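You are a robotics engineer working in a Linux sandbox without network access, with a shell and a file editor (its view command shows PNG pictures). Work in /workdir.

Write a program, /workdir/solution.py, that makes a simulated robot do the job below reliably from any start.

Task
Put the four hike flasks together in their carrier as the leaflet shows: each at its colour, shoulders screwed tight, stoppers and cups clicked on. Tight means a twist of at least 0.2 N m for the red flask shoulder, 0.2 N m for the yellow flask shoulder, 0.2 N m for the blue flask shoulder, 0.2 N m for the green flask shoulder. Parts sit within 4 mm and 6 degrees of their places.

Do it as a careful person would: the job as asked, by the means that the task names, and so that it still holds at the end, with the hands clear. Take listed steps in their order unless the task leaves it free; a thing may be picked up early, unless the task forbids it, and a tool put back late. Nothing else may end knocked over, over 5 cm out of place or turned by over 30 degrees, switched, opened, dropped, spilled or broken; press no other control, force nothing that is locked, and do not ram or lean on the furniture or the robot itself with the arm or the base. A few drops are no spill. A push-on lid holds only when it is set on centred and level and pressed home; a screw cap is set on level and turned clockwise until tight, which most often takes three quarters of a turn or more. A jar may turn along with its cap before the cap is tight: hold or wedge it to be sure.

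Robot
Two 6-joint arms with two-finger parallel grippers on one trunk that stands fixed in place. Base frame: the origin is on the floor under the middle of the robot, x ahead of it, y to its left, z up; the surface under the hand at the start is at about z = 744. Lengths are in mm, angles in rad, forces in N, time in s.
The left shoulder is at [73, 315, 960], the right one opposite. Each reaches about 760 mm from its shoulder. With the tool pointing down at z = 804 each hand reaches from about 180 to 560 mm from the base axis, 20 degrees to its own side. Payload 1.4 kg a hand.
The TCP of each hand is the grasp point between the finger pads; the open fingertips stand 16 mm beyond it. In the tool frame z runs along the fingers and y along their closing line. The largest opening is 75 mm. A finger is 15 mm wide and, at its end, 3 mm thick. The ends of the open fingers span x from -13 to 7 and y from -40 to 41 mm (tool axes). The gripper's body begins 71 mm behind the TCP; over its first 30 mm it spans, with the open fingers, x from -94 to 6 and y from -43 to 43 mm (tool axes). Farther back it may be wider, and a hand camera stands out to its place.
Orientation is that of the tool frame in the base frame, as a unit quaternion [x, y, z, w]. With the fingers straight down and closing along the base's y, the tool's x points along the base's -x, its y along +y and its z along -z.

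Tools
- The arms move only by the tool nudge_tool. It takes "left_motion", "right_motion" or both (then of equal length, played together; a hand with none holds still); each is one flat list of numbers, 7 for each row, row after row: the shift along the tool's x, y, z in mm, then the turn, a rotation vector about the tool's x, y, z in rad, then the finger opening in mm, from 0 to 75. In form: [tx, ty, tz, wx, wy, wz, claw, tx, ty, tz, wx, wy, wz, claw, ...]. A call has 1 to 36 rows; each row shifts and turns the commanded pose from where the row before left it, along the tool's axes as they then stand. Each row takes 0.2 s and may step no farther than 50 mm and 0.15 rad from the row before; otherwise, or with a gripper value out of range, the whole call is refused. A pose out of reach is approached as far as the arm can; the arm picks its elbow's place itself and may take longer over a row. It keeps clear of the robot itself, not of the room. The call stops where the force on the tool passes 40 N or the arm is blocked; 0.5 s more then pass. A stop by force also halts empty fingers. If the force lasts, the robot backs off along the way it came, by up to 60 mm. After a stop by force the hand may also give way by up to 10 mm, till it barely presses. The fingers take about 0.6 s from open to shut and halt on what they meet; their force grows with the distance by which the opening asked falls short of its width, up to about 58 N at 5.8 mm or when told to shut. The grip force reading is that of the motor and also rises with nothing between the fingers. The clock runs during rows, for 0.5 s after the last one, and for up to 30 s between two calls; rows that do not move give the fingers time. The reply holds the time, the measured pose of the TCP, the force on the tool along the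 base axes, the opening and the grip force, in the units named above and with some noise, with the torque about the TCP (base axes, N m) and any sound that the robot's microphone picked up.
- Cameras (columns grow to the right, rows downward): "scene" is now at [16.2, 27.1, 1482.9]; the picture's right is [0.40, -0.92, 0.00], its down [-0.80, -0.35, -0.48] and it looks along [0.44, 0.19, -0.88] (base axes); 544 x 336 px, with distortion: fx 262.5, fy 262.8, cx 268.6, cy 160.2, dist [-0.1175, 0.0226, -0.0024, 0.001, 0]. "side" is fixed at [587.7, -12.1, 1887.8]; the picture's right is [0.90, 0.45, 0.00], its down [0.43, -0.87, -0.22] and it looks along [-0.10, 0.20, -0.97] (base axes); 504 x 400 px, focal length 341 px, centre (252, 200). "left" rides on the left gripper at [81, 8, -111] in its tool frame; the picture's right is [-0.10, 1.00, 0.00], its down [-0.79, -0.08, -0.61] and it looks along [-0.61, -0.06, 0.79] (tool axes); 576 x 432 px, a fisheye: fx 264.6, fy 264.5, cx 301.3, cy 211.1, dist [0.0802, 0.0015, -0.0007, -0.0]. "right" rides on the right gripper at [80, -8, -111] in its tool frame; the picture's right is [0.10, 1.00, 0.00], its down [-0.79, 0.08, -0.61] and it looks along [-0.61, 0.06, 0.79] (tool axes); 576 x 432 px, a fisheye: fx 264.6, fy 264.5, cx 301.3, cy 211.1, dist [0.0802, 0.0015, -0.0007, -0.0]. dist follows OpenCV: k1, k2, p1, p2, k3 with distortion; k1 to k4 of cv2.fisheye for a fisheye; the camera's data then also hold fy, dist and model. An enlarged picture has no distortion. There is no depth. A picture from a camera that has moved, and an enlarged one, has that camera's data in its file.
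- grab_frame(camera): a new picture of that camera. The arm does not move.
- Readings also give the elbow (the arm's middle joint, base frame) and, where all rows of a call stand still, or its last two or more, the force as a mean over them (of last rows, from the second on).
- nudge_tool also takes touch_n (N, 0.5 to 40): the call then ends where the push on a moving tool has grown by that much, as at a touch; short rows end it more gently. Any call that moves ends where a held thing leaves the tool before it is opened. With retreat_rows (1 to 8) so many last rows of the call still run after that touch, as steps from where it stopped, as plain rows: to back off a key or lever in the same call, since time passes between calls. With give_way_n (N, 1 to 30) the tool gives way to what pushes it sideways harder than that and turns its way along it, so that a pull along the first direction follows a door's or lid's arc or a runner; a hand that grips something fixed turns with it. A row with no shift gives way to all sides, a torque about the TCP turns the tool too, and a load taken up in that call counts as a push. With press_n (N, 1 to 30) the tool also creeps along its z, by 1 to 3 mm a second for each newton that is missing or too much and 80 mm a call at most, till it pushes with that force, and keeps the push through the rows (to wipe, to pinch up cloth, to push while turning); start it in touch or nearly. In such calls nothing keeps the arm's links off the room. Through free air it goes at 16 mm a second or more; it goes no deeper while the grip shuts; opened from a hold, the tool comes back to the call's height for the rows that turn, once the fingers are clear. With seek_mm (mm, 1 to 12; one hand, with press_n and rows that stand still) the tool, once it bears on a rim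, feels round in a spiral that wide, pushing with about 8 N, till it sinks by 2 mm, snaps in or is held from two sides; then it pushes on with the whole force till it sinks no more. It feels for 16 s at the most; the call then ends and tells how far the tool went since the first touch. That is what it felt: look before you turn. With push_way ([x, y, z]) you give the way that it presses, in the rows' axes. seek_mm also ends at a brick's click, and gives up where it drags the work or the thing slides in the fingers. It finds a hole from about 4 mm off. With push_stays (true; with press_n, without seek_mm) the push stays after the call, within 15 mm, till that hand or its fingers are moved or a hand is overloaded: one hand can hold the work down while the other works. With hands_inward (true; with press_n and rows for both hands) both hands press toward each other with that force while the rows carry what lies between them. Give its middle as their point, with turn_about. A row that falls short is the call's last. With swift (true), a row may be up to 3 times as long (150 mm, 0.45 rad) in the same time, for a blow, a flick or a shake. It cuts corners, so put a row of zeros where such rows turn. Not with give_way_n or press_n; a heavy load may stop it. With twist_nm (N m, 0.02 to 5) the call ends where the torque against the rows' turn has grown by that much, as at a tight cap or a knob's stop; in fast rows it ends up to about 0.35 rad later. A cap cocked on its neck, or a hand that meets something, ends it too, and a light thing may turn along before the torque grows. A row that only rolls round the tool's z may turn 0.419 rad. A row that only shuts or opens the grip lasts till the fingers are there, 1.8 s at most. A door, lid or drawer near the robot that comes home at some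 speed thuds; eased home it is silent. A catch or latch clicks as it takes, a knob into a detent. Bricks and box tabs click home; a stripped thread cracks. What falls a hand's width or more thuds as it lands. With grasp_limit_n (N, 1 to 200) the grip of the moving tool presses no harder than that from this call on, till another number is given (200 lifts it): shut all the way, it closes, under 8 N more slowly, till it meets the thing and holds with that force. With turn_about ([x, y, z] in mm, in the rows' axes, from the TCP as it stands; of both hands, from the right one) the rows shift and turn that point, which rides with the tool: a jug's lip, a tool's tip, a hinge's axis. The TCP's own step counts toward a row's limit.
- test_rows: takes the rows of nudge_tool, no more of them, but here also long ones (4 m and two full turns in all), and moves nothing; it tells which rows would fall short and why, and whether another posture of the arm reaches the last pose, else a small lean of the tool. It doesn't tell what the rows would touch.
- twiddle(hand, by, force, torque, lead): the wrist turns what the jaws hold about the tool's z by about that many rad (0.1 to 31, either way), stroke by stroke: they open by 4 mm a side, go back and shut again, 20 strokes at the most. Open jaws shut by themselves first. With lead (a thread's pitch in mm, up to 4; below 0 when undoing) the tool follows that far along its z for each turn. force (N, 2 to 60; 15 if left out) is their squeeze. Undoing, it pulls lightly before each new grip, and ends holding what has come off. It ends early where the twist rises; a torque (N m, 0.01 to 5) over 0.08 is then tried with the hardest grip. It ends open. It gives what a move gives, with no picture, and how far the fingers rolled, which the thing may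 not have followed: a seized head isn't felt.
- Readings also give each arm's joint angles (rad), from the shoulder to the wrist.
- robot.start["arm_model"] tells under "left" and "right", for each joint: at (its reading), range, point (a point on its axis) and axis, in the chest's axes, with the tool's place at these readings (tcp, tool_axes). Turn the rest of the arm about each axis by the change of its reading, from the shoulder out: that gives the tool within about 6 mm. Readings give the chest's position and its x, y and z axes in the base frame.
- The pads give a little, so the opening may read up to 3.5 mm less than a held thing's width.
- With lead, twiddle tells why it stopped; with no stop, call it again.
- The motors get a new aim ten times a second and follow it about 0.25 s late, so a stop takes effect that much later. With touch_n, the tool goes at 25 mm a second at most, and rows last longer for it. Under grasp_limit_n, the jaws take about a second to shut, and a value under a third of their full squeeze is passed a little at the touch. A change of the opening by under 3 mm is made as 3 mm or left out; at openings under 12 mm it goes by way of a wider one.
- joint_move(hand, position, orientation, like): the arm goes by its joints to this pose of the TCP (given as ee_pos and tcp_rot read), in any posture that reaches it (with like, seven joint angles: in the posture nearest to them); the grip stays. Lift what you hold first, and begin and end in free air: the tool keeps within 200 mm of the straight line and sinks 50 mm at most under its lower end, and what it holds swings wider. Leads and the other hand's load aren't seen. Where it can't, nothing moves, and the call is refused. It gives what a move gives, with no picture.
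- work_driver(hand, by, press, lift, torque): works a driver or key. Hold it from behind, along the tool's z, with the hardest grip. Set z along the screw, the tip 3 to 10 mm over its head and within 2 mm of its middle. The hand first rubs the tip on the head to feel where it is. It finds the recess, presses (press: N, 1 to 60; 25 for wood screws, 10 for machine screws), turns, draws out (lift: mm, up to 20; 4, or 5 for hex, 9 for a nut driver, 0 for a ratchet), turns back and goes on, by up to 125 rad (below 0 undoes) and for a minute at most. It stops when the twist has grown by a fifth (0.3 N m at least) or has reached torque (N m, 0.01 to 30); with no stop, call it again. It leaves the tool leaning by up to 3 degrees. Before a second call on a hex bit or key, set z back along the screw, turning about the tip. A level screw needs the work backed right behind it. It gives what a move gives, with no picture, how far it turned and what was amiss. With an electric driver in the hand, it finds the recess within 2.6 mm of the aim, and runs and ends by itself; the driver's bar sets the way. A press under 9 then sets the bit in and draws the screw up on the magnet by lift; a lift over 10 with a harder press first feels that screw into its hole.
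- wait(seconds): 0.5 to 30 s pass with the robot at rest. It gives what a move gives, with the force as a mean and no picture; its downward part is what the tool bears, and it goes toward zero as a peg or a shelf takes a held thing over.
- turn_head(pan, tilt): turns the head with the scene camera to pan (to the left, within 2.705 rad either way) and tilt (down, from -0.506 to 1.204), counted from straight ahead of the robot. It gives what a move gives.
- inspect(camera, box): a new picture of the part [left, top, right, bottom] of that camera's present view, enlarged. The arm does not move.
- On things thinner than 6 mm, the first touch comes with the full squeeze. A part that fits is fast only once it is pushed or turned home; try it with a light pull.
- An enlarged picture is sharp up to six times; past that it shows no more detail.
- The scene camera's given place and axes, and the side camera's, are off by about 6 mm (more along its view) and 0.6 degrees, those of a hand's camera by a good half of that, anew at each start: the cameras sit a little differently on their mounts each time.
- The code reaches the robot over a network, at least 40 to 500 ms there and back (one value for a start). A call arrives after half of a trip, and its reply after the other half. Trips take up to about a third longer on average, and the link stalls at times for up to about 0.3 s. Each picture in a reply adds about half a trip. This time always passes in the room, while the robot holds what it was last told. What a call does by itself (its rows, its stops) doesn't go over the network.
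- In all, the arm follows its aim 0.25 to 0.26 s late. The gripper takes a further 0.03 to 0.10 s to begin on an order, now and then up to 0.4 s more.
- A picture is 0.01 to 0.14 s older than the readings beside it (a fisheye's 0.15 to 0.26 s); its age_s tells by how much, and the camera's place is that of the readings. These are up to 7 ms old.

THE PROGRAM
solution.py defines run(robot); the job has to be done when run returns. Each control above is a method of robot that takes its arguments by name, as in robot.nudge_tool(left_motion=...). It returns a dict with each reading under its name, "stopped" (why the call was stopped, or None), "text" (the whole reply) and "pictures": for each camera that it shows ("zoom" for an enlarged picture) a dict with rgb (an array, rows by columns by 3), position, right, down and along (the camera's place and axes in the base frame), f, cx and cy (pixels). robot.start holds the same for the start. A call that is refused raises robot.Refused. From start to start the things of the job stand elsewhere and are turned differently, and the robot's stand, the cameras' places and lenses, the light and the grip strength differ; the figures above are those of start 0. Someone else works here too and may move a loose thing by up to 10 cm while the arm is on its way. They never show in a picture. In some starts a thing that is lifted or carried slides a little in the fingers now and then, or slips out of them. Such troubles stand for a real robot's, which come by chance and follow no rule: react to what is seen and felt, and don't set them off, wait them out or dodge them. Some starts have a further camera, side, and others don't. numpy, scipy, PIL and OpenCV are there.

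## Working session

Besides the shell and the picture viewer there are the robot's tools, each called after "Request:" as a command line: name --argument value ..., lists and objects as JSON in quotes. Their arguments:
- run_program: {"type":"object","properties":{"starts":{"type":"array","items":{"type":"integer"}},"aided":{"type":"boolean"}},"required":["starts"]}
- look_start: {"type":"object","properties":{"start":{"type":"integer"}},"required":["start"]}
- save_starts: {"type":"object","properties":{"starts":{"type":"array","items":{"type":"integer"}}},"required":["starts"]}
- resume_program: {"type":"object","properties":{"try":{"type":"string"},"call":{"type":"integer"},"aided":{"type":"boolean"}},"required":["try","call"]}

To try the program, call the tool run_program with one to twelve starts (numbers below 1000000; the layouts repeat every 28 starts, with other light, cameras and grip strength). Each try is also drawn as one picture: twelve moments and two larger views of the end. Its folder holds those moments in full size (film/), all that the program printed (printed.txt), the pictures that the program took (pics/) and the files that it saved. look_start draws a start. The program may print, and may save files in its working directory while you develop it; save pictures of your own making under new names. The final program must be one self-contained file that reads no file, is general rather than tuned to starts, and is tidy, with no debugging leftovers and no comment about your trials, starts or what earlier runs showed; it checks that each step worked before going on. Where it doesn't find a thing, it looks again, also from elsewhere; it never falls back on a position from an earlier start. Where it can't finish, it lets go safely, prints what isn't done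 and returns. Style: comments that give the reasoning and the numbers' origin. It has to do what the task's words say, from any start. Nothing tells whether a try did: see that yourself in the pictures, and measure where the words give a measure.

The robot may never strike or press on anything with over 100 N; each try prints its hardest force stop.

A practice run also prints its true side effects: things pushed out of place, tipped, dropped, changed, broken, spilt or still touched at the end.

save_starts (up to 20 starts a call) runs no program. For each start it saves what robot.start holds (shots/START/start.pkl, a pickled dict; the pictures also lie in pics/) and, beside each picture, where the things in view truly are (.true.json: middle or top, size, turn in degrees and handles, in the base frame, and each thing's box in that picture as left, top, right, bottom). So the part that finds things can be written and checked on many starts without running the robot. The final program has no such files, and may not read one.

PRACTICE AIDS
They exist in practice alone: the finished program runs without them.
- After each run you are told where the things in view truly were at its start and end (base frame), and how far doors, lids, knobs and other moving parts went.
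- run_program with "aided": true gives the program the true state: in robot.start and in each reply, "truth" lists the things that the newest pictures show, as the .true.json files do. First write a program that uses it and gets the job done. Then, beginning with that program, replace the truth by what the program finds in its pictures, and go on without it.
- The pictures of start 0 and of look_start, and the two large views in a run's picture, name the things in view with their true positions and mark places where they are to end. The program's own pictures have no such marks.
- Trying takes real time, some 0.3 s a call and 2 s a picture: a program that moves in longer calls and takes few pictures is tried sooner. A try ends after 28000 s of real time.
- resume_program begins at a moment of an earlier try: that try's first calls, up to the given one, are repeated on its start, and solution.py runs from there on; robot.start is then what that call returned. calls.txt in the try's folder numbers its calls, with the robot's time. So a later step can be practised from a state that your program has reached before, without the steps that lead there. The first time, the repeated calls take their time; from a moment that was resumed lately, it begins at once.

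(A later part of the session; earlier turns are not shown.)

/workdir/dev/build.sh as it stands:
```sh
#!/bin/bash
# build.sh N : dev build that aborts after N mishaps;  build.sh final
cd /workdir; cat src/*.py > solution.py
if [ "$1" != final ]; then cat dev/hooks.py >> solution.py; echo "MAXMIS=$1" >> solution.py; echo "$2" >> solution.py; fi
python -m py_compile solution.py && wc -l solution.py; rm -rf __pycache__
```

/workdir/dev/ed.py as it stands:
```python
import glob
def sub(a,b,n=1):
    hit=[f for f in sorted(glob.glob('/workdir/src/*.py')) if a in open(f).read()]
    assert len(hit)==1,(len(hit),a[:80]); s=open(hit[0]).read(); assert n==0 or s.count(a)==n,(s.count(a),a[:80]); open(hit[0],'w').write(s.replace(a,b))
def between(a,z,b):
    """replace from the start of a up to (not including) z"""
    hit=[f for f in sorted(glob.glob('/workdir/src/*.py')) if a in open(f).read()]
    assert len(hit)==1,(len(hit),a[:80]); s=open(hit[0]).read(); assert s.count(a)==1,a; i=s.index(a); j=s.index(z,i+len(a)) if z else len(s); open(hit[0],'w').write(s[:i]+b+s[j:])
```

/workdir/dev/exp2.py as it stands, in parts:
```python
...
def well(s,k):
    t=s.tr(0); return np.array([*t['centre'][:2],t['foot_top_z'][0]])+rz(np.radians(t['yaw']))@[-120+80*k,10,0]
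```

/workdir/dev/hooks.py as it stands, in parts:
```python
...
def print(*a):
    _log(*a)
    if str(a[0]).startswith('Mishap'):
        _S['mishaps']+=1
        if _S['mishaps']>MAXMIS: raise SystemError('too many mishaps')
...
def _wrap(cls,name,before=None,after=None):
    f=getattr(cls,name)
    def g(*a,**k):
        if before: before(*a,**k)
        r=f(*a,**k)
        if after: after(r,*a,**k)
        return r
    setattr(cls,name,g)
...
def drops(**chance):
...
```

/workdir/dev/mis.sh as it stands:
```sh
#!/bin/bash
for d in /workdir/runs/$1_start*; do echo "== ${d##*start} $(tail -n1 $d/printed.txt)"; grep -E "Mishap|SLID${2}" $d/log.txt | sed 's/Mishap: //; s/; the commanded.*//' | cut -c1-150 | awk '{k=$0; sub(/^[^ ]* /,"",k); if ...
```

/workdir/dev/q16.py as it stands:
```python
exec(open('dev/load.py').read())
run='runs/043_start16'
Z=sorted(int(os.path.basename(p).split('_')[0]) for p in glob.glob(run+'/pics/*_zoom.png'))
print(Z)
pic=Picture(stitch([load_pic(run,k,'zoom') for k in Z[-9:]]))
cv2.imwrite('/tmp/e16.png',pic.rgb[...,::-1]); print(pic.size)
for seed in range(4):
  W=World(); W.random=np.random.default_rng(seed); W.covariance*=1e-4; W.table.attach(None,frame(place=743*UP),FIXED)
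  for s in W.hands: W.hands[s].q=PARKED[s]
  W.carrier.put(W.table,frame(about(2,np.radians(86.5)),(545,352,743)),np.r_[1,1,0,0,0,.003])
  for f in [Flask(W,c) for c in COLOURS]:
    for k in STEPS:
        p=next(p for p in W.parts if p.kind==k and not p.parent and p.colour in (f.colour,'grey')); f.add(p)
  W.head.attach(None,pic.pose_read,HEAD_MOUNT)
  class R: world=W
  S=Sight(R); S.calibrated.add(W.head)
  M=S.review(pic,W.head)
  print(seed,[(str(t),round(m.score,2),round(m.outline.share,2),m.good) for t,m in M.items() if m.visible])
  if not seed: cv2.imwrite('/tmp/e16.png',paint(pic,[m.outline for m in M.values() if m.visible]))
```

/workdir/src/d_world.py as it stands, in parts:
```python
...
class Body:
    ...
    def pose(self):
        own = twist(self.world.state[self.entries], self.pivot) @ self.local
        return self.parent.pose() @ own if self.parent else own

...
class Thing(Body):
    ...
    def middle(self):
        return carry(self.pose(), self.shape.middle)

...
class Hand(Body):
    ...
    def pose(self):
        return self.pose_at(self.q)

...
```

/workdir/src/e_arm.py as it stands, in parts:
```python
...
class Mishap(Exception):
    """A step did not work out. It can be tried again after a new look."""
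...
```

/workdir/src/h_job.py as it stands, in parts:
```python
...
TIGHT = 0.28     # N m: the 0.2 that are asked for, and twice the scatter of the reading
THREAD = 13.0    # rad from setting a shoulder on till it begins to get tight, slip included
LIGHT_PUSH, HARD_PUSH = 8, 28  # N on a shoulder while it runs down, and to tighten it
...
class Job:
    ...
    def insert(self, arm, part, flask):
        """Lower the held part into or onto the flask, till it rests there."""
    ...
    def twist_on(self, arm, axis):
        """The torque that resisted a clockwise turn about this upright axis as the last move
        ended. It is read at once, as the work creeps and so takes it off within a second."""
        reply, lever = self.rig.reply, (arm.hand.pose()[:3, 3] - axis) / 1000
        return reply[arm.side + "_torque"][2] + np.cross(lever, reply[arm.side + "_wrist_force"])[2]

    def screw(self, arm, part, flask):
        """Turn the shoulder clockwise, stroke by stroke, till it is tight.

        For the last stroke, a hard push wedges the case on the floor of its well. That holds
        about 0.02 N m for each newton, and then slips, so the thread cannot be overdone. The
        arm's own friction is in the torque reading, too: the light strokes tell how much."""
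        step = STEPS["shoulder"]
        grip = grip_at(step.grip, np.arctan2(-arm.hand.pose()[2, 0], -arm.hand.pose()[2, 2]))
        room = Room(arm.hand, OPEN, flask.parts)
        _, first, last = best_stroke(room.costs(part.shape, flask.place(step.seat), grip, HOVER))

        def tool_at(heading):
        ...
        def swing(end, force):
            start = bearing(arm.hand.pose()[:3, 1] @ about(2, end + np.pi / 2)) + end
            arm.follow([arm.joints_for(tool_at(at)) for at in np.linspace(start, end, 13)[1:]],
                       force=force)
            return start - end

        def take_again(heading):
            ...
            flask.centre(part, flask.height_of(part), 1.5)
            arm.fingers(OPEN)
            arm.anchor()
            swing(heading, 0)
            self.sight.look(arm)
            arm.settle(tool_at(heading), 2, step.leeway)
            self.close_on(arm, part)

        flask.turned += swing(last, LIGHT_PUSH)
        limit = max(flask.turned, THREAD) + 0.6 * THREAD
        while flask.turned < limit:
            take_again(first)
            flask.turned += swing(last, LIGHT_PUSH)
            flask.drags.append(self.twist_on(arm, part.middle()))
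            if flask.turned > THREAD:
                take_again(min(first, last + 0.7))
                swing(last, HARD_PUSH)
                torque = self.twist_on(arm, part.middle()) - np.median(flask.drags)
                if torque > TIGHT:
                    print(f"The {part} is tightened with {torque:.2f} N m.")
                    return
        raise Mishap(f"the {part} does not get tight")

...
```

Request:
run_program --starts '[42,43,44,46]' --aided true

```text
start 42: the program ran to its end; ended at 1069 s after 544 calls; force stops 0; side effects: none; picture: runs/048_start42/film.png
truly, at the start (base frame, mm): flask carrier middle [627.0, 33.0, 769.0], turned -105.0 degrees; red flask case middle [542.0, 502.0, 812.0], turned 140.0 degrees; flask liner middle [598.0, -187.0, 822.0], turned 117.0 degrees; yellow flask case middle [514.0, 367.0, 812.0], turned -13.0 degrees; flask liner middle [683.0, -203.0, 822.0], turned 69.0 degrees; blue flask case middle [759.0, 508.0, 812.0], turned -22.0 degrees; flask liner middle [326.0, -377.0, 822.0], turned -8.0 degrees; green flask case middle [607.0, 334.0, 812.0], turned -73.0 degrees; flask liner middle [359.0, -234.0, 822.0], turned 113.0 degrees; red flask shoulder middle [422.0, 421.0, 769.0], turned -4.0 degrees; flask stopper middle [465.0, 179.0, 764.0], turned -84.0 degrees; red flask cup middle [479.0, -316.0, 773.0], turned 10.0 degrees; yellow flask shoulder middle [388.0, 187.0, 769.0], turned 71.0 degrees; flask stopper middle [524.0, 174.0, 764.0], turned -86.0 degrees; yellow flask cup middle [481.0, -198.0, 773.0], turned 14.0 degrees; blue flask shoulder middle [443.0, 545.0, 769.0], turned 66.0 degrees
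truly, at the end (base frame, mm): flask carrier middle [627.0, 33.0, 769.0], turned -105.0 degrees; red flask case middle [542.0, 502.0, 812.0], turned 140.0 degrees; flask liner middle [598.0, -187.0, 822.0], turned 117.0 degrees; yellow flask case middle [648.0, 70.0, 819.0], turned -127.0 degrees; flask liner middle [683.0, -203.0, 822.0], turned 69.0 degrees; blue flask case middle [759.0, 508.0, 812.0], turned -22.0 degrees; flask liner middle [326.0, -377.0, 822.0], turned -8.0 degrees; green flask case middle [607.0, 334.0, 812.0], turned -73.0 degrees; flask liner middle [647.0, 71.0, 834.0], turned 73.0 degrees; red flask shoulder middle [422.0, 421.0, 769.0], turned -4.0 degrees; flask stopper middle [465.0, 179.0, 764.0], turned -84.0 degrees; red flask cup middle [479.0, -316.0, 773.0], turned 10.0 degrees; yellow flask shoulder middle [648.0, 70.0, 889.0], turned -6.0 degrees; flask stopper middle [524.0, 174.0, 764.0], turned -86.0 degrees; yellow flask cup middle [481.0, -198.0, 773.0], turned 14.0 degrees; blue flask shoulder middle [443.0, 545.0, 769.0], turned 66.0 degrees
too many mishaps
[2] mishaps 1 real 927 cpu 84 MB 352 1 1 2

start 43: the program ran to its end; ended at 685 s after 295 calls; force stops 0; side effects: none; picture: runs/048_start43/film.png
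truly, at the start (base frame, mm): flask carrier middle [632.0, 204.0, 765.0], turned -91.0 degrees; red flask case middle [750.0, 306.0, 808.0], turned -36.0 degrees; flask liner middle [703.0, -187.0, 818.0], turned -85.0 degrees; yellow flask case middle [525.0, 531.0, 808.0], turned 79.0 degrees; flask liner middle [510.0, -119.0, 818.0], turned 168.0 degrees; blue flask case middle [672.0, 657.0, 808.0], turned 19.0 degrees; flask liner middle [591.0, -13.0, 818.0], turned 70.0 degrees; green flask case middle [717.0, 494.0, 808.0], turned -156.0 degrees; flask liner middle [456.0, -263.0, 818.0], turned -89.0 degrees; red flask shoulder middle [441.0, 494.0, 765.0], turned 2.0 degrees; flask stopper middle [497.0, 310.0, 760.0], turned -89.0 degrees; red flask cup middle [424.0, -134.0, 769.0], turned -99.0 degrees; yellow flask shoulder middle [409.0, 294.0, 765.0], turned -107.0 degrees; flask stopper middle [485.0, 246.0, 760.0], turned 162.0 degrees; yellow flask cup middle [420.0, -46.0, 769.0], turned -109.0 degrees; blue flask shoulder middle [527.0, 662.0, 765.0], turned 14.0 degrees
truly, at the end (base frame, mm): flask carrier middle [632.0, 204.0, 765.0], turned -91.0 degrees; red flask case middle [750.0, 306.0, 808.0], turned -36.0 degrees; flask liner middle [703.0, -187.0, 818.0], turned -85.0 degrees; yellow flask case middle [643.0, 245.0, 815.0], turned 131.0 degrees; flask liner middle [510.0, -119.0, 818.0], turned 168.0 degrees; blue flask case middle [672.0, 657.0, 808.0], turned 19.0 degrees; flask liner middle [643.0, 245.0, 830.0], turned -178.0 degrees; green flask case middle [717.0, 494.0, 808.0], turned -156.0 degrees; flask liner middle [456.0, -263.0, 818.0], turned -89.0 degrees; red flask shoulder middle [441.0, 494.0, 765.0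], turned 2.0 degrees; flask stopper middle [497.0, 310.0, 760.0], turned -89.0 degrees; red flask cup middle [424.0, -134.0, 769.0], turned -99.0 degrees; yellow flask shoulder middle [643.0, 245.0, 885.0], turned -24.0 degrees; flask stopper middle [485.0, 246.0, 760.0], turned 162.0 degrees; yellow flask cup middle [420.0, -46.0, 769.0], turned -109.0 degrees; blue flask shoulder middle [527.0, 662.0, 765.0], turned 14.0 degrees
too many mishaps
[2] mishaps 1 real 599 cpu 72 MB 348 1 1 2

start 44: the program ran to its end; ended at 533 s after 226 calls; force stops 0; side effects: none; picture: runs/048_start44/film.png
truly, at the start (base frame, mm): flask carrier middle [546.0, 352.0, 755.0], turned 87.0 degrees; red flask case middle [619.0, 781.0, 797.0], turned -143.0 degrees; flask liner middle [611.0, -189.0, 808.0], turned -87.0 degrees; yellow flask case middle [461.0, 600.0, 797.0], turned 146.0 degrees; flask liner middle [444.0, 149.0, 808.0], turned -91.0 degrees; blue flask case middle [459.0, 737.0, 797.0], turned -71.0 degrees; flask liner middle [567.0, 6.0, 808.0], turned -92.0 degrees; green flask case middle [617.0, 625.0, 797.0], turned -178.0 degrees; flask liner middle [562.0, -96.0, 808.0], turned -180.0 degrees; red flask shoulder middle [250.0, 582.0, 755.0], turned -54.0 degrees; flask stopper middle [414.0, 455.0, 750.0], turned -72.0 degrees; red flask cup middle [353.0, -100.0, 758.0], turned 129.0 degrees; yellow flask shoulder middle [291.0, 303.0, 755.0], turned -106.0 degrees; flask stopper middle [408.0, 377.0, 750.0], turned 109.0 degrees; yellow flask cup middle [298.0, -4.0, 758.0], turned 42.0 degrees; blue flask shoulder middle [330.0, 746.0, 755.0], turned -70.0 degrees
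truly, at the end (base frame, mm): flask carrier middle [546.0, 352.0, 755.0], turned 87.0 degrees; red flask case middle [619.0, 781.0, 797.0], turned -143.0 degrees; flask liner middle [611.0, -189.0, 808.0], turned -87.0 degrees; yellow flask case middle [533.0, 314.0, 804.0], turned -169.0 degrees; flask liner middle [534.0, 314.0, 820.0], turned 5.0 degrees; blue flask case middle [459.0, 737.0, 797.0], turned -71.0 degrees; flask liner middle [567.0, 6.0, 808.0], turned -92.0 degrees; green flask case middle [617.0, 625.0, 797.0], turned -178.0 degrees; flask liner middle [562.0, -96.0, 808.0], turned -180.0 degrees; red flask shoulder middle [250.0, 582.0, 755.0], turned -54.0 degrees; flask stopper middle [414.0, 455.0, 750.0], turned -72.0 degrees; red flask cup middle [353.0, -100.0, 758.0], turned 129.0 degrees; yellow flask shoulder middle [533.0, 314.0, 875.0], turned -107.0 degrees; flask stopper middle [408.0, 377.0, 750.0], turned 109.0 degrees; yellow flask cup middle [298.0, -4.0, 758.0], turned 42.0 degrees; blue flask shoulder middle [330.0, 746.0, 755.0], turned -70.0 degrees
too many mishaps
[2] mishaps 1 real 501 cpu 67 MB 350 1 1 2

start 46: the program ran to its end; ended at 589 s after 264 calls; force stops 0; side effects: none; picture: runs/048_start46/film.png
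truly, at the start (base frame, mm): flask carrier middle [486.0, 237.0, 750.0], turned -83.0 degrees; red flask case middle [353.0, 675.0, 793.0], turned 23.0 degrees; flask liner middle [622.0, -138.0, 803.0], turned -88.0 degrees; yellow flask case middle [522.0, 482.0, 793.0], turned 97.0 degrees; flask liner middle [516.0, -66.0, 803.0], turned -145.0 degrees; blue flask case middle [316.0, 783.0, 793.0], turned 144.0 degrees; flask liner middle [540.0, 22.0, 803.0], turned 150.0 degrees; green flask case middle [569.0, 669.0, 793.0], turned 95.0 degrees; flask liner middle [492.0, -163.0, 803.0], turned -167.0 degrees; red flask shoulder middle [428.0, 550.0, 750.0], turned 14.0 degrees; flask stopper middle [337.0, 371.0, 745.0], turned -110.0 degrees; red flask cup middle [388.0, -207.0, 754.0], turned 171.0 degrees; yellow flask shoulder middle [289.0, 283.0, 750.0], turned 16.0 degrees; flask stopper middle [362.0, 271.0, 745.0], turned -81.0 degrees; yellow flask cup middle [369.0, 20.0, 754.0], turned 25.0 degrees; blue flask shoulder middle [236.0, 597.0, 750.0], turned 152.0 degrees
truly, at the end (base frame, mm): flask carrier middle [486.0, 237.0, 750.0], turned -83.0 degrees; red flask case middle [353.0, 675.0, 793.0], turned 23.0 degrees; flask liner middle [622.0, -138.0, 803.0], turned -88.0 degrees; yellow flask case middle [491.0, 279.0, 800.0], turned 165.0 degrees; flask liner middle [516.0, -66.0, 803.0], turned -145.0 degrees; blue flask case middle [316.0, 783.0, 793.0], turned 144.0 degrees; flask liner middle [490.0, 279.0, 815.0], turned -85.0 degrees; green flask case middle [569.0, 669.0, 793.0], turned 95.0 degrees; flask liner middle [492.0, -163.0, 803.0], turned -167.0 degrees; red flask shoulder middle [428.0, 550.0, 750.0], turned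 14.0 degrees; flask stopper middle [337.0, 371.0, 745.0], turned -110.0 degrees; red flask cup middle [388.0, -207.0, 754.0], turned 171.0 degrees; yellow flask shoulder middle [491.0, 279.0, 871.0], turned 90.0 degrees; flask stopper middle [362.0, 271.0, 745.0], turned -81.0 degrees; yellow flask cup middle [369.0, 20.0, 754.0], turned 25.0 degrees; blue flask shoulder middle [236.0, 597.0, 750.0], turned 152.0 degrees
too many mishaps
[2] mishaps 1 real 535 cpu 71 MB 353 1 1 2
```

```bash
cd /workdir; for s in 42 43 44 46; do echo "== $s (torque/force/shoulder-case/case)"; grep -h " TW " runs/048_start$s/log.txt | awk '{printf "%s/%s/%d/%d  ", $3,$4,$5,$6}' | fold -w 200; echo; grep Mishap runs/048_start$s/log.txt; done
```

```text
== 42 (torque/force/shoulder-case/case)
0.17/4/79/-46  0.18/3/50/-47  0.13/5/22/-48  0.13/5/353/-49  0.17/5/325/-50  0.14/5/296/-51  0.17/4/268/-52  0.20/6/240/-53  0.17/5/210/-53  0.14/5/182/-54  0.16/5/154/-55  0.17/21/126/-56  0.18/6/98/
-57  0.15/21/69/-57  0.12/6/40/-58  0.20/21/12/-59  0.14/6/344/-60  0.13/20/315/-60  0.14/6/288/-62  0.16/21/258/-61  0.14/5/230/-62  0.24/21/201/-62  0.15/4/173/-63  0.21/21/145/-64  0.31/7/135/-82  
0.57/22/121/-96  0.23/4/121/-125  0.71/22/121/-152  0.26/4/121/179  0.73/21/121/153  0.31/5/121/123  0.76/20/121/97  0.33/6/121/67  0.65/22/122/40  0.25/4/122/11  0.67/20/121/-15  0.27/4/121/-44  0.68
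/22/121/-70  0.31/4/121/-98  0.74/22/121/-125  
544/1069 Mishap: the yellow shoulder does not get tight.
== 43 (torque/force/shoulder-case/case)
0.20/3/87/36  0.16/3/10/33  0.14/4/292/32  0.20/5/216/28  0.18/22/177/28  0.22/3/102/24  0.19/22/62/24  0.18/3/346/21  0.15/22/308/20  0.22/5/229/19  0.61/22/205/6  0.30/5/205/-73  0.59/23/206/-111  0
.34/4/205/170  0.72/22/205/132  
295/684 Mishap: the yellow shoulder does not get tight.
== 44 (torque/force/shoulder-case/case)
0.17/4/226/108  0.13/6/97/107  0.15/6/329/106  0.11/22/290/105  0.15/4/161/104  0.11/24/122/103  0.32/5/80/17  0.72/22/62/-2  0.32/5/62/-131  0.58/23/62/-168  
226/532 Mishap: the yellow shoulder does not get tight.
== 46 (torque/force/shoulder-case/case)
0.10/6/163/77  0.11/2/84/76  0.10/5/5/75  0.10/5/286/74  0.12/24/248/73  0.14/4/174/67  0.11/24/134/67  0.10/5/55/66  0.08/23/16/65  0.23/5/304/58  0.62/24/285/40  0.22/3/285/-40  0.59/23/285/-77  0.2
2/4/285/-157  0.57/23/285/166  
264/589 Mishap: the yellow shoulder does not get tight.
```

```bash
cd /workdir; python - <<'E'
import sys; sys.path.insert(0,'dev')
from ed import *
between("        flask.turned += swing(last, LIGHT_PUSH)\n        limit","        raise Mishap(f\"the {part} does not get tight\")",'''        def tighten():
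            take_again(min(first, last + 0.7))
            swing(last, HARD_PUSH)
            return self.twist_on(arm, part.middle()) - np.median(flask.drags)

        flask.turned += swing(last, LIGHT_PUSH)
        limit = max(flask.turned, THREAD) + 0.6 * THREAD
        while flask.turned < limit:
            take_again(first)
            flask.turned += swing(last, LIGHT_PUSH)
            flask.drags.append(self.twist_on(arm, part.middle()))
            # A stroke may end just as the thread takes up, so a second one has to bear it out.
            if flask.turned > THREAD and tighten() > TIGHT and (torque := tighten()) > TIGHT:
                print(f"The {part} is tightened with {torque:.2f} N m.")
                return
''')
sub("For the last stroke, a hard push wedges the case on the floor of its well. That holds","For the last strokes, a hard push wedges the case on the floor of its well. That holds")
E
cat > /tmp/exp.py <<'E'
MAXREAL=9000
drops(liner=.2,shoulder=.2,cup=.25)
_wrap(Job,'grip_on',before=lambda j,*a:j.world.carrier.pose()[1,0]<0 and _S.update(drop=None))
E
dev/build.sh 12 "$(cat /tmp/exp.py)"; awk 'length>100{print FILENAME":"FNR": "length}' src/*.py; python dev/q16.py | tail -1 | sed 's/np.float64//g; s/np\.//g'
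```

```text
2218 solution.py
3 [('carrier', (0.85), (0.49), True_), ('red case', (0.94), (0.28), True_), ('yellow case', 0.0, (0.24), False), ('blue case', (0.9), (0.27), True_), ('red cup', (0.88), (1.0), True_), ('yellow cup', (0.86), (1.0), True_), ('red shoulder', 0.0, (0.14), False), ('blue cup', (0.84), (1.0), True_), ('yellow shoulder', 0.0, (0.18), False), ('green cup', (0.86), (1.0), True_), ('blue shoulder', (0.46), (0.35), False_), ('green shoulder', 0.0, (0.15), False)]
```

Request:
run_program --starts '[42,70,44,72]' --aided true

```text
start 42: the program ran to its end; ended at 3724 s after 1626 calls; force stops 0; side effects: none; picture: runs/049_start42/film.png
truly, at the start (base frame, mm): flask carrier middle [627.0, 33.0, 769.0], turned -105.0 degrees; red flask case middle [542.0, 502.0, 812.0], turned 140.0 degrees; flask liner middle [598.0, -187.0, 822.0], turned 117.0 degrees; yellow flask case middle [514.0, 367.0, 812.0], turned -13.0 degrees; flask liner middle [683.0, -203.0, 822.0], turned 69.0 degrees; blue flask case middle [759.0, 508.0, 812.0], turned -22.0 degrees; flask liner middle [326.0, -377.0, 822.0], turned -8.0 degrees; green flask case middle [607.0, 334.0, 812.0], turned -73.0 degrees; flask liner middle [359.0, -234.0, 822.0], turned 113.0 degrees; red flask shoulder middle [422.0, 421.0, 769.0], turned -4.0 degrees; flask stopper middle [465.0, 179.0, 764.0], turned -84.0 degrees; red flask cup middle [479.0, -316.0, 773.0], turned 10.0 degrees; yellow flask shoulder middle [388.0, 187.0, 769.0], turned 71.0 degrees; flask stopper middle [524.0, 174.0, 764.0], turned -86.0 degrees; yellow flask cup middle [481.0, -198.0, 773.0], turned 14.0 degrees; blue flask shoulder middle [443.0, 545.0, 769.0], turned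 66.0 degrees
truly, at the end (base frame, mm): flask carrier middle [626.0, 33.0, 769.0], turned -105.0 degrees; red flask case middle [666.0, 147.0, 819.0], turned -14.0 degrees; flask liner middle [604.0, -85.0, 834.0], turned -22.0 degrees; yellow flask case middle [646.0, 70.0, 819.0], turned -136.0 degrees; flask liner middle [666.0, 147.0, 834.0], turned 6.0 degrees; blue flask case middle [626.0, -7.0, 819.0], turned -132.0 degrees; flask liner middle [646.0, 70.0, 834.0], turned -96.0 degrees; green flask case middle [604.0, -85.0, 819.0], turned 94.0 degrees; flask liner middle [626.0, -6.0, 834.0], turned 73.0 degrees; red flask shoulder middle [666.0, 147.0, 889.0], turned -176.0 degrees; flask stopper middle [646.0, 70.0, 908.0], turned -94.0 degrees; red flask cup middle [666.0, 147.0, 910.0], turned 53.0 degrees; yellow flask shoulder middle [646.0, 70.0, 889.0], turned -38.0 degrees; flask stopper middle [666.0, 147.0, 908.0], turned -83.0 degrees; yellow flask cup middle [646.0, 70.0, 910.0], turned 46.0 degrees; blue flask shoulder middle [626.0, -7.0, 889.0], turned -55.0 degrees
[5, 5, 5, 5] mishaps 3 real 3416 cpu 192 MB 374 1 1 2

start 70: the program ran to its end; ended at 4218 s after 1561 calls; force stops 0; side effects: none; picture: runs/049_start70/film.png
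truly, at the start (base frame, mm): flask carrier middle [627.0, 33.0, 758.0], turned -105.0 degrees; red flask case middle [542.0, 502.0, 801.0], turned 140.0 degrees; flask liner middle [598.0, -187.0, 811.0], turned 117.0 degrees; yellow flask case middle [514.0, 367.0, 801.0], turned -13.0 degrees; flask liner middle [683.0, -203.0, 811.0], turned 69.0 degrees; blue flask case middle [759.0, 508.0, 801.0], turned -22.0 degrees; flask liner middle [326.0, -377.0, 811.0], turned -8.0 degrees; green flask case middle [607.0, 334.0, 801.0], turned -73.0 degrees; flask liner middle [359.0, -234.0, 811.0], turned 113.0 degrees; red flask shoulder middle [422.0, 421.0, 758.0], turned -4.0 degrees; flask stopper middle [465.0, 179.0, 753.0], turned -84.0 degrees; red flask cup middle [479.0, -316.0, 762.0], turned 10.0 degrees; yellow flask shoulder middle [388.0, 187.0, 758.0], turned 71.0 degrees; flask stopper middle [524.0, 174.0, 753.0], turned -86.0 degrees; yellow flask cup middle [481.0, -198.0, 762.0], turned 14.0 degrees; blue flask shoulder middle [443.0, 545.0, 758.0], turned 66.0 degrees
truly, at the end (base frame, mm): flask carrier middle [626.0, 33.0, 758.0], turned -105.0 degrees; red flask case middle [667.0, 147.0, 808.0], turned -20.0 degrees; flask liner middle [603.0, -86.0, 823.0], turned -27.0 degrees; yellow flask case middle [646.0, 69.0, 808.0], turned -141.0 degrees; flask liner middle [667.0, 147.0, 823.0], turned 7.0 degrees; blue flask case middle [625.0, -8.0, 808.0], turned -137.0 degrees; flask liner middle [646.0, 70.0, 823.0], turned -42.0 degrees; green flask case middle [604.0, -85.0, 808.0], turned 86.0 degrees; flask liner middle [624.0, -9.0, 823.0], turned 74.0 degrees; red flask shoulder middle [667.0, 147.0, 879.0], turned -169.0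 degrees; flask stopper middle [624.0, -9.0, 898.0], turned -101.0 degrees; red flask cup middle [667.0, 147.0, 899.0], turned 47.0 degrees; yellow flask shoulder middle [646.0, 69.0, 879.0], turned -35.0 degrees; flask stopper middle [646.0, 70.0, 898.0], turned -86.0 degrees; yellow flask cup middle [646.0, 69.0, 899.0], turned 11.0 degrees; blue flask shoulder middle [625.0, -8.0, 879.0], turned -59.0 degrees
[5, 5, 5, 5] mishaps 1 real 3633 cpu 183 MB 369 1 1 2

start 44: the program ran to its end; ended at 2851 s after 1178 calls; force stops 0; side effects: none; picture: runs/049_start44/film.png
truly, at the start (base frame, mm): flask carrier middle [546.0, 352.0, 755.0], turned 87.0 degrees; red flask case middle [619.0, 781.0, 797.0], turned -143.0 degrees; flask liner middle [611.0, -189.0, 808.0], turned -87.0 degrees; yellow flask case middle [461.0, 600.0, 797.0], turned 146.0 degrees; flask liner middle [444.0, 149.0, 808.0], turned -91.0 degrees; blue flask case middle [459.0, 737.0, 797.0], turned -71.0 degrees; flask liner middle [567.0, 6.0, 808.0], turned -92.0 degrees; green flask case middle [617.0, 625.0, 797.0], turned -178.0 degrees; flask liner middle [562.0, -96.0, 808.0], turned -180.0 degrees; red flask shoulder middle [250.0, 582.0, 755.0], turned -54.0 degrees; flask stopper middle [414.0, 455.0, 750.0], turned -72.0 degrees; red flask cup middle [353.0, -100.0, 758.0], turned 129.0 degrees; yellow flask shoulder middle [291.0, 303.0, 755.0], turned -106.0 degrees; flask stopper middle [408.0, 377.0, 750.0], turned 109.0 degrees; yellow flask cup middle [298.0, -4.0, 758.0], turned 42.0 degrees; blue flask shoulder middle [330.0, 746.0, 755.0], turned -70.0 degrees
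truly, at the end (base frame, mm): flask carrier middle [545.0, 352.0, 755.0], turned 86.0 degrees; red flask case middle [528.0, 233.0, 804.0], turned -102.0 degrees; flask liner middle [529.0, 232.0, 820.0], turned 138.0 degrees; yellow flask case middle [533.0, 314.0, 804.0], turned -99.0 degrees; flask liner middle [542.0, 471.0, 820.0], turned 120.0 degrees; blue flask case middle [537.0, 393.0, 804.0], turned 113.0 degrees; flask liner middle [537.0, 393.0, 820.0], turned 132.0 degrees; green flask case middle [543.0, 471.0, 804.0], turned -95.0 degrees; flask liner middle [533.0, 313.0, 820.0], turned 33.0 degrees; red flask shoulder middle [528.0, 233.0, 875.0], turned 47.0 degrees; flask stopper middle [542.0, 471.0, 894.0], turned -69.0 degrees; red flask cup middle [528.0, 233.0, 896.0], turned -46.0 degrees; yellow flask shoulder middle [533.0, 314.0, 875.0], turned -33.0 degrees; flask stopper middle [533.0, 313.0, 894.0], turned 123.0 degrees; yellow flask cup middle [533.0, 314.0, 896.0], turned 174.0 degrees; blue flask shoulder middle [537.0, 393.0, 875.0], turned 42.0 degrees
[5, 5, 5, 5] mishaps 2 real 2668 cpu 219 MB 740 1 1 2

start 72: the program ran to its end; ended at 4376 s after 1885 calls; force stops 0; side effects: none; picture: runs/049_start72/film.png
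truly, at the start (base frame, mm): flask carrier middle [546.0, 352.0, 759.0], turned 87.0 degrees; red flask case middle [619.0, 781.0, 802.0], turned -143.0 degrees; flask liner middle [611.0, -189.0, 812.0], turned -87.0 degrees; yellow flask case middle [461.0, 600.0, 802.0], turned 146.0 degrees; flask liner middle [444.0, 149.0, 812.0], turned -91.0 degrees; blue flask case middle [459.0, 737.0, 802.0], turned -71.0 degrees; flask liner middle [567.0, 6.0, 812.0], turned -92.0 degrees; green flask case middle [617.0, 625.0, 802.0], turned -178.0 degrees; flask liner middle [562.0, -96.0, 812.0], turned -180.0 degrees; red flask shoulder middle [250.0, 582.0, 759.0], turned -54.0 degrees; flask stopper middle [414.0, 455.0, 754.0], turned -72.0 degrees; red flask cup middle [353.0, -100.0, 763.0], turned 129.0 degrees; yellow flask shoulder middle [291.0, 303.0, 759.0], turned -106.0 degrees; flask stopper middle [408.0, 377.0, 754.0], turned 109.0 degrees; yellow flask cup middle [298.0, -4.0, 763.0], turned 42.0 degrees; blue flask shoulder middle [330.0, 746.0, 759.0], turned -70.0 degrees
truly, at the end (base frame, mm): flask carrier middle [545.0, 352.0, 759.0], turned 86.0 degrees; red flask case middle [527.0, 232.0, 809.0], turned -107.0 degrees; flask liner middle [527.0, 232.0, 824.0], turned -128.0 degrees; yellow flask case middle [532.0, 313.0, 809.0], turned -79.0 degrees; flask liner middle [541.0, 472.0, 824.0], turned -145.0 degrees; blue flask case middle [537.0, 393.0, 809.0], turned 119.0 degrees; flask liner middle [537.0, 393.0, 824.0], turned 154.0 degrees; green flask case middle [542.0, 472.0, 809.0], turned 104.0 degrees; flask liner middle [531.0, 313.0, 824.0], turned 48.0 degrees; red flask shoulder middle [527.0, 232.0, 879.0], turned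 21.0 degrees; flask stopper middle [541.0, 472.0, 898.0], turned -55.0 degrees; red flask cup middle [527.0, 232.0, 900.0], turned 137.0 degrees; yellow flask shoulder middle [532.0, 313.0, 879.0], turned -25.0 degrees; flask stopper middle [531.0, 313.0, 898.0], turned 121.0 degrees; yellow flask cup middle [532.0, 313.0, 900.0], turned -85.0 degrees; blue flask shoulder middle [537.0, 393.0, 879.0], turned 37.0 degrees
[5, 5, 5, 5] mishaps 6 real 3809 cpu 586 MB 884 1 1 2
```

```bash
cd /workdir; dev/mis.sh 049; grep -h tightened runs/049_*/log.txt | awk '{printf "%s ", $8}'; echo; grep -h "FORCED" runs/049_*/log.txt; for s in 42 70; do grep "MOVE" runs/049_start$s/log.txt | grep -v TRUE | sed 's/real.*//; s/MOVE //; s/tilt //; s/cost //; s/^[^ ]* //' | tr '\n' ';' | fold -w 200; echo; done
```

```text
== 42 [5, 5, 5, 5] mishaps 3 real 3416 cpu 192 MB 374 1 1 2
126/281   SLID green case [ 2.3 -1.7 -3.3] [-2.1 -3.   0. ] 0.93
1284/2936 the right arm stopped in row 16 (right hand): the arm was blocked
1392/3172 the left arm stopped in row 16 (left hand): the arm was blocked
1473/3369 the yellow cup is no longer where it was.
== 44 [5, 5, 5, 5] mishaps 2 real 2668 cpu 219 MB 740 1 1 2
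330/785 the left arm dropped it.
   x1
== 70 [5, 5, 5, 5] mishaps 1 real 3633 cpu 183 MB 369 1 1 2
1342/3619 the left arm stopped in row 16 (left hand): the arm was blocked
== 72 [5, 5, 5, 5] mishaps 6 real 3809 cpu 586 MB 884 1 1 2
225/524 the left arm stopped in row 7 (left hand): the held thing left the tool
394/899 the right arm dropped it.
696/1564 the left arm dropped it.
   x3
0.50 0.48 0.46 0.44 0.43 0.57 0.46 0.49 0.48 0.56 0.31 0.48 0.31 0.44 0.44 0.42 
330/785   FORCED DROP red shoulder [335.  547.5 878.1]
928/2268   FORCED DROP red cup [397.  -55.  918.9]
394/899   FORCED DROP liner [457.5  -8.3 850.2]
696/1564   FORCED DROP red shoulder [284.2 568.2 855.6]
1097/2580   FORCED DROP green shoulder [490.1 451.1 960.8]
1536/3612   FORCED DROP blue cup [404.9 172.8 997.6]
1645/3819   FORCED DROP yellow cup [463.4 203.6 984.1]
red case -> red left 0.7 2.2 ;yellow case -> yellow left 0.8 3.9 ;green case -> green left 0.9 3.9 ;blue case -> [380.    5.  748.2] left 1.1 10.0 ;blue case -> blue right 0.8 4.7 ;liner -> green righ
t 0.8 3.6 ;liner -> blue left 1.0 6.4 ;liner -> yellow left 1.1 9.2 ;liner -> [380.   5. 748.] right 0.8 9.5 ;liner -> red left 0.9 5.5 ;red shoulder -> red left 0.8 11.4 ;yellow shoulder -> yellow le
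ft 0.8 13.5 ;green shoulder -> [380.    5.  747.6] left 0.2 14.0 ;green shoulder -> green right 0.7 8.8 ;blue shoulder -> blue left 0.9 17.9 ;stopper -> green right 0.7 3.2 ;stopper -> blue right 0.8 
5.8 ;stopper -> blue left 0.9 6.5 ;stopper -> yellow left 0.8 4.7 ;stopper -> red left 0.8 4.4 ;stopper -> red left 0.8 5.4 ;green cup -> green right 0.7 3.5 ;yellow cup -> yellow left 0.8 6.6 ;blue c
up -> blue left 0.9 7.2 ;red cup -> [ 410.  -115.   749.5] right 0.4 9.6 ;red cup -> red left 0.8 5.7 ;yellow cup -> yellow left 1.0 12.1 ;
red case -> red left 0.7 2.0 ;yellow case -> yellow left 0.7 3.6 ;green case -> green left 0.9 3.8 ;blue case -> [380.    5.  737.3] left 1.1 9.8 ;blue case -> blue right 0.8 4.6 ;liner -> green right
 0.8 3.3 ;liner -> blue left 1.0 6.3 ;liner -> [395.    5.  737.1] right 0.5 8.7 ;liner -> yellow left 0.9 5.3 ;liner -> [395.    5.  737.1] right 0.8 8.9 ;liner -> red left 0.9 4.8 ;red shoulder -> r
ed left 0.8 11.2 ;yellow shoulder -> yellow left 0.8 13.1 ;green shoulder -> [380.    5.  736.9] left 0.2 13.7 ;green shoulder -> green right 0.7 8.5 ;blue shoulder -> blue left 0.8 15.7 ;stopper -> g
reen right 0.7 3.2 ;stopper -> blue left 0.8 5.4 ;stopper -> yellow left 0.8 4.6 ;stopper -> yellow left 0.8 5.4 ;stopper -> red left 0.8 4.8 ;green cup -> green right 0.7 3.1 ;yellow cup -> yellow le
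ft 0.8 6.6 ;blue cup -> blue right 0.9 7.5 ;red cup -> [ 410.  -130.   736.3] right 0.4 10.7 ;red cup -> red left 0.9 6.8 ;
```

```bash
cd /workdir; for s in 42 70; do grep -B7 -A16 "Mishap: .*blocked" runs/049_start$s/log.txt | grep -E "push|TEXT|closed|Mishap|inserted|DONE|--" | cut -c1-150; done; for s in 42 70 44 72; do grep -A1 "heard: snap" runs/049_start$s/log.txt | grep -o "push [0-9]*" | tr '\n' ' '; echo; done; grep -h HARD runs/049_start70/log.txt runs/049_start72/log.txt | sed 's/.*pad/pad/' | head -20
```

```text
1276/2914   push 4 [0.3 0.7] 
1276/2914   inserted [0.3 0.7] 
1277/2918   push 12 [ 1.8 -3.9] 
1278/2921   push 19 [ 3.8 -8.8] 
1279/2925   push 25 [  5.6 -13.7] 
1280/2929   TEXT nudge_tool ['stops so far: 1', 'stopped in row 16 (right hand): the arm was blocked; the commanded pose is now the measured one'] [0.
1284/2936 Mishap: the right arm stopped in row 16 (right hand): the arm was blocked; the commanded pose is now the measured one.
1308/2975   closed 30.3 pad in part [ 1.5 -0.9 25.6] stopper est[619.  -7. 909.]  tilt 0.1
1309/2979   push 12 [ 5.5 -6.3] 
1310/2983   TEXT nudge_tool ['heard: snap', 'stops so far: 1']
1310/2983   push 19 [  8.6 -12.7] 
1314/2989 DONE stopper 
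--
1384/3150   push 4 [5.6 0.8] TRUE rel well [ -2.    1.  138.9] tilt 0
1384/3150   inserted [5.6 0.8] TRUE rel well [ -2.    1.  138.9] tilt 0
1385/3154   push 12 [ 9.7 -3.2] TRUE rel well [ -3.    1.  138.9] tilt 0
1386/3158   push 19 [13.2 -9. ] TRUE rel well [ -3.    2.  138.9] tilt 1
1387/3162   push 25 [ 14.6 -11.5] TRUE rel well [ -3.    2.  138.9] tilt 1
1388/3166   TEXT nudge_tool ['stops so far: 2', 'stopped in row 16 (left hand): the arm was blocked; the commanded pose is now the measured one'] [-2.
1392/3172 Mishap: the left arm stopped in row 16 (left hand): the arm was blocked; the commanded pose is now the measured one.
1423/3235   closed 30.3 pad in part [ 1.  -0.5 29.5] stopper est[659. 148. 908.] err[-7.2  1.8 -1.6] tilt 0.1/0
1424/3239   push 12 [ 3.4 -5.8] TRUE rel well [  0.    0.  137.9] tilt 1
1425/3243   TEXT nudge_tool ['heard: snap', 'stops so far: 2']
1425/3243   push 19 [  7.4 -12. ] TRUE rel well [ -1.    0.  136.9] tilt 0
1429/3250 DONE stopper TRUE rel well [ -1.    1.  136.9] tilt 0
1332/3585   push 4 [5.9 0.8] TRUE rel well [ -3.    0.  139.9] tilt 1
1334/3595   push 4 [1.4 0.6] TRUE rel well [  0.   -2.  139.9] tilt 2
1334/3595   inserted [1.4 0.6] TRUE rel well [  0.   -2.  139.9] tilt 2
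1335/3599   push 12 [ 4.2 -3.7] TRUE rel well [  0.   -2.  139.9] tilt 2
1336/3603   push 19 [ 6.3 -7.1] TRUE rel well [ -1.   -2.  138.9] tilt 2
1337/3607   push 25 [  8.7 -13. ] TRUE rel well [ -1.   -1.  138.9] tilt 3
1338/3612   TEXT nudge_tool ['heard: snap', 'stops so far: 1', 'stopped in row 16 (left hand): the arm was blocked; the commanded pose is now the meas
1342/3619 Mishap: the left arm stopped in row 16 (left hand): the arm was blocked; the commanded pose is now the measured one.
1367/3675   closed 30.4 pad in part [-0.7  0.6 27.3] stopper est[640.  70. 895.] err[-5.4  1.8 -3.4] tilt 0.0/1
1371/3681 DONE stopper TRUE rel well [  0.    1.  137.9] tilt 0
1379/3701   closed 31.0 pad in part [ 1.1 -0.4 25.7] stopper est[509.  99. 752.]  tilt 0.1
push 12 push 19 push 19 push 19 push 19 push 19 push 19 push 19 
push 19 push 19 push 12 push 19 push 19 push 19 push 19 
push 25 push 19 push 19 push 19 push 19 push 19 push 19 push 19 
push 30 push 12 push 19 push 12 push 19 push 19 push 19 push 19 
pad [ -5.54   6.77 -19.95] turn [ 0.    0.07 -0.62] [-5.1, -0.8, 23.9] [-0.18, -0.2, 0.62]
pad [ -5.2    5.43 -19.9 ] turn [-0.    0.07 -0.63] [-5.3, -0.9, 22.1] [-0.34, -0.42, 0.64]
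pad [ -6.37   5.77 -16.88] turn [-0.    0.06 -0.65] [-1.4, -0.1, 22.8] [-0.16, -0.44, 0.55]
pad [ -6.4    5.4  -16.78] turn [-0.01  0.06 -0.63] [-5.0, -0.9, 21.3] [-0.14, -0.6, 0.7]
pad [ -9.31   0.94 -17.81] turn [-0.04  0.05 -0.63] [-3.5, -3.4, 24.7] [0.07, -0.19, 0.57]
pad [ -9.54   0.31 -17.43] turn [-0.03  0.05 -0.64] [-1.9, -3.0, 22.5] [-0.05, -0.19, 0.45]
pad [ -6.2    4.97 -14.66] turn [ 0.01  0.04 -0.47] [-5.0, 1.2, 21.6] [-0.14, -0.35, 0.57]
pad [ -5.15   3.44 -13.85] turn [-0.    0.04 -0.46] [-2.4, -0.9, 20.9] [-0.02, -0.17, 0.62]
pad [-0.91  1.57 -5.21] turn [-0.01  0.02 -0.64] [-4.4, 0.0, 22.1] [-0.21, -0.17, 0.63]
pad [-2.58  1.51 -6.39] turn [-0.02  0.02 -0.65] [-3.4, 0.2, 23.1] [-0.06, 0.23, 0.46]
pad [-5.15  3.08 -9.16] turn [-0.01  0.04 -0.65] [-1.6, -2.1, 23.6] [0.0, -0.03, 0.58]
pad [-3.02  2.54 -8.28] turn [-0.01  0.04 -0.64] [-3.1, -2.7, 23.4] [-0.11, 0.07, 0.58]
pad [-2.88  2.58 -6.19] turn [-0.01  0.03 -0.64] [-4.6, -1.3, 23.2] [-0.05, 0.01, 0.6]
pad [-1.26  0.81 -6.01] turn [-0.01  0.02 -0.65] [-4.9, -1.0, 22.6] [-0.12, 0.05, 0.6]
pad [ -5.21   4.09 -10.29] turn [-0.02  0.05 -0.64] [-4.4, -3.3, 23.6] [-0.05, -0.12, 0.6]
pad [-4.23  3.01 -9.43] turn [-0.01  0.05 -0.65] [-4.8, -3.8, 23.2] [-0.03, -0.04, 0.57]
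```

```bash
cd /workdir; dev/build.sh final; cp solution.py /tmp/final_v2.py; rm -rf /tmp/src_v2; cp -r src /tmp/src_v2; tail -12 solution.py; df -h /workdir | tail -1
```

```text
2070 solution.py
                    self.attempt(lambda _: self.recover(), 2)
                    break
        self.attempt(self.stand_clear, 3)


def run(robot):
    job = Job(robot)
    job.do()
    for flask in job.flasks:
        missing = list(STEPS)[len(flask.parts):]
        print(f"The {flask.colour} flask", "still lacks: " + ", ".join(missing) + "."
              if missing else "is done.")
/dev/vda        252G   12G   71G  14% /
```

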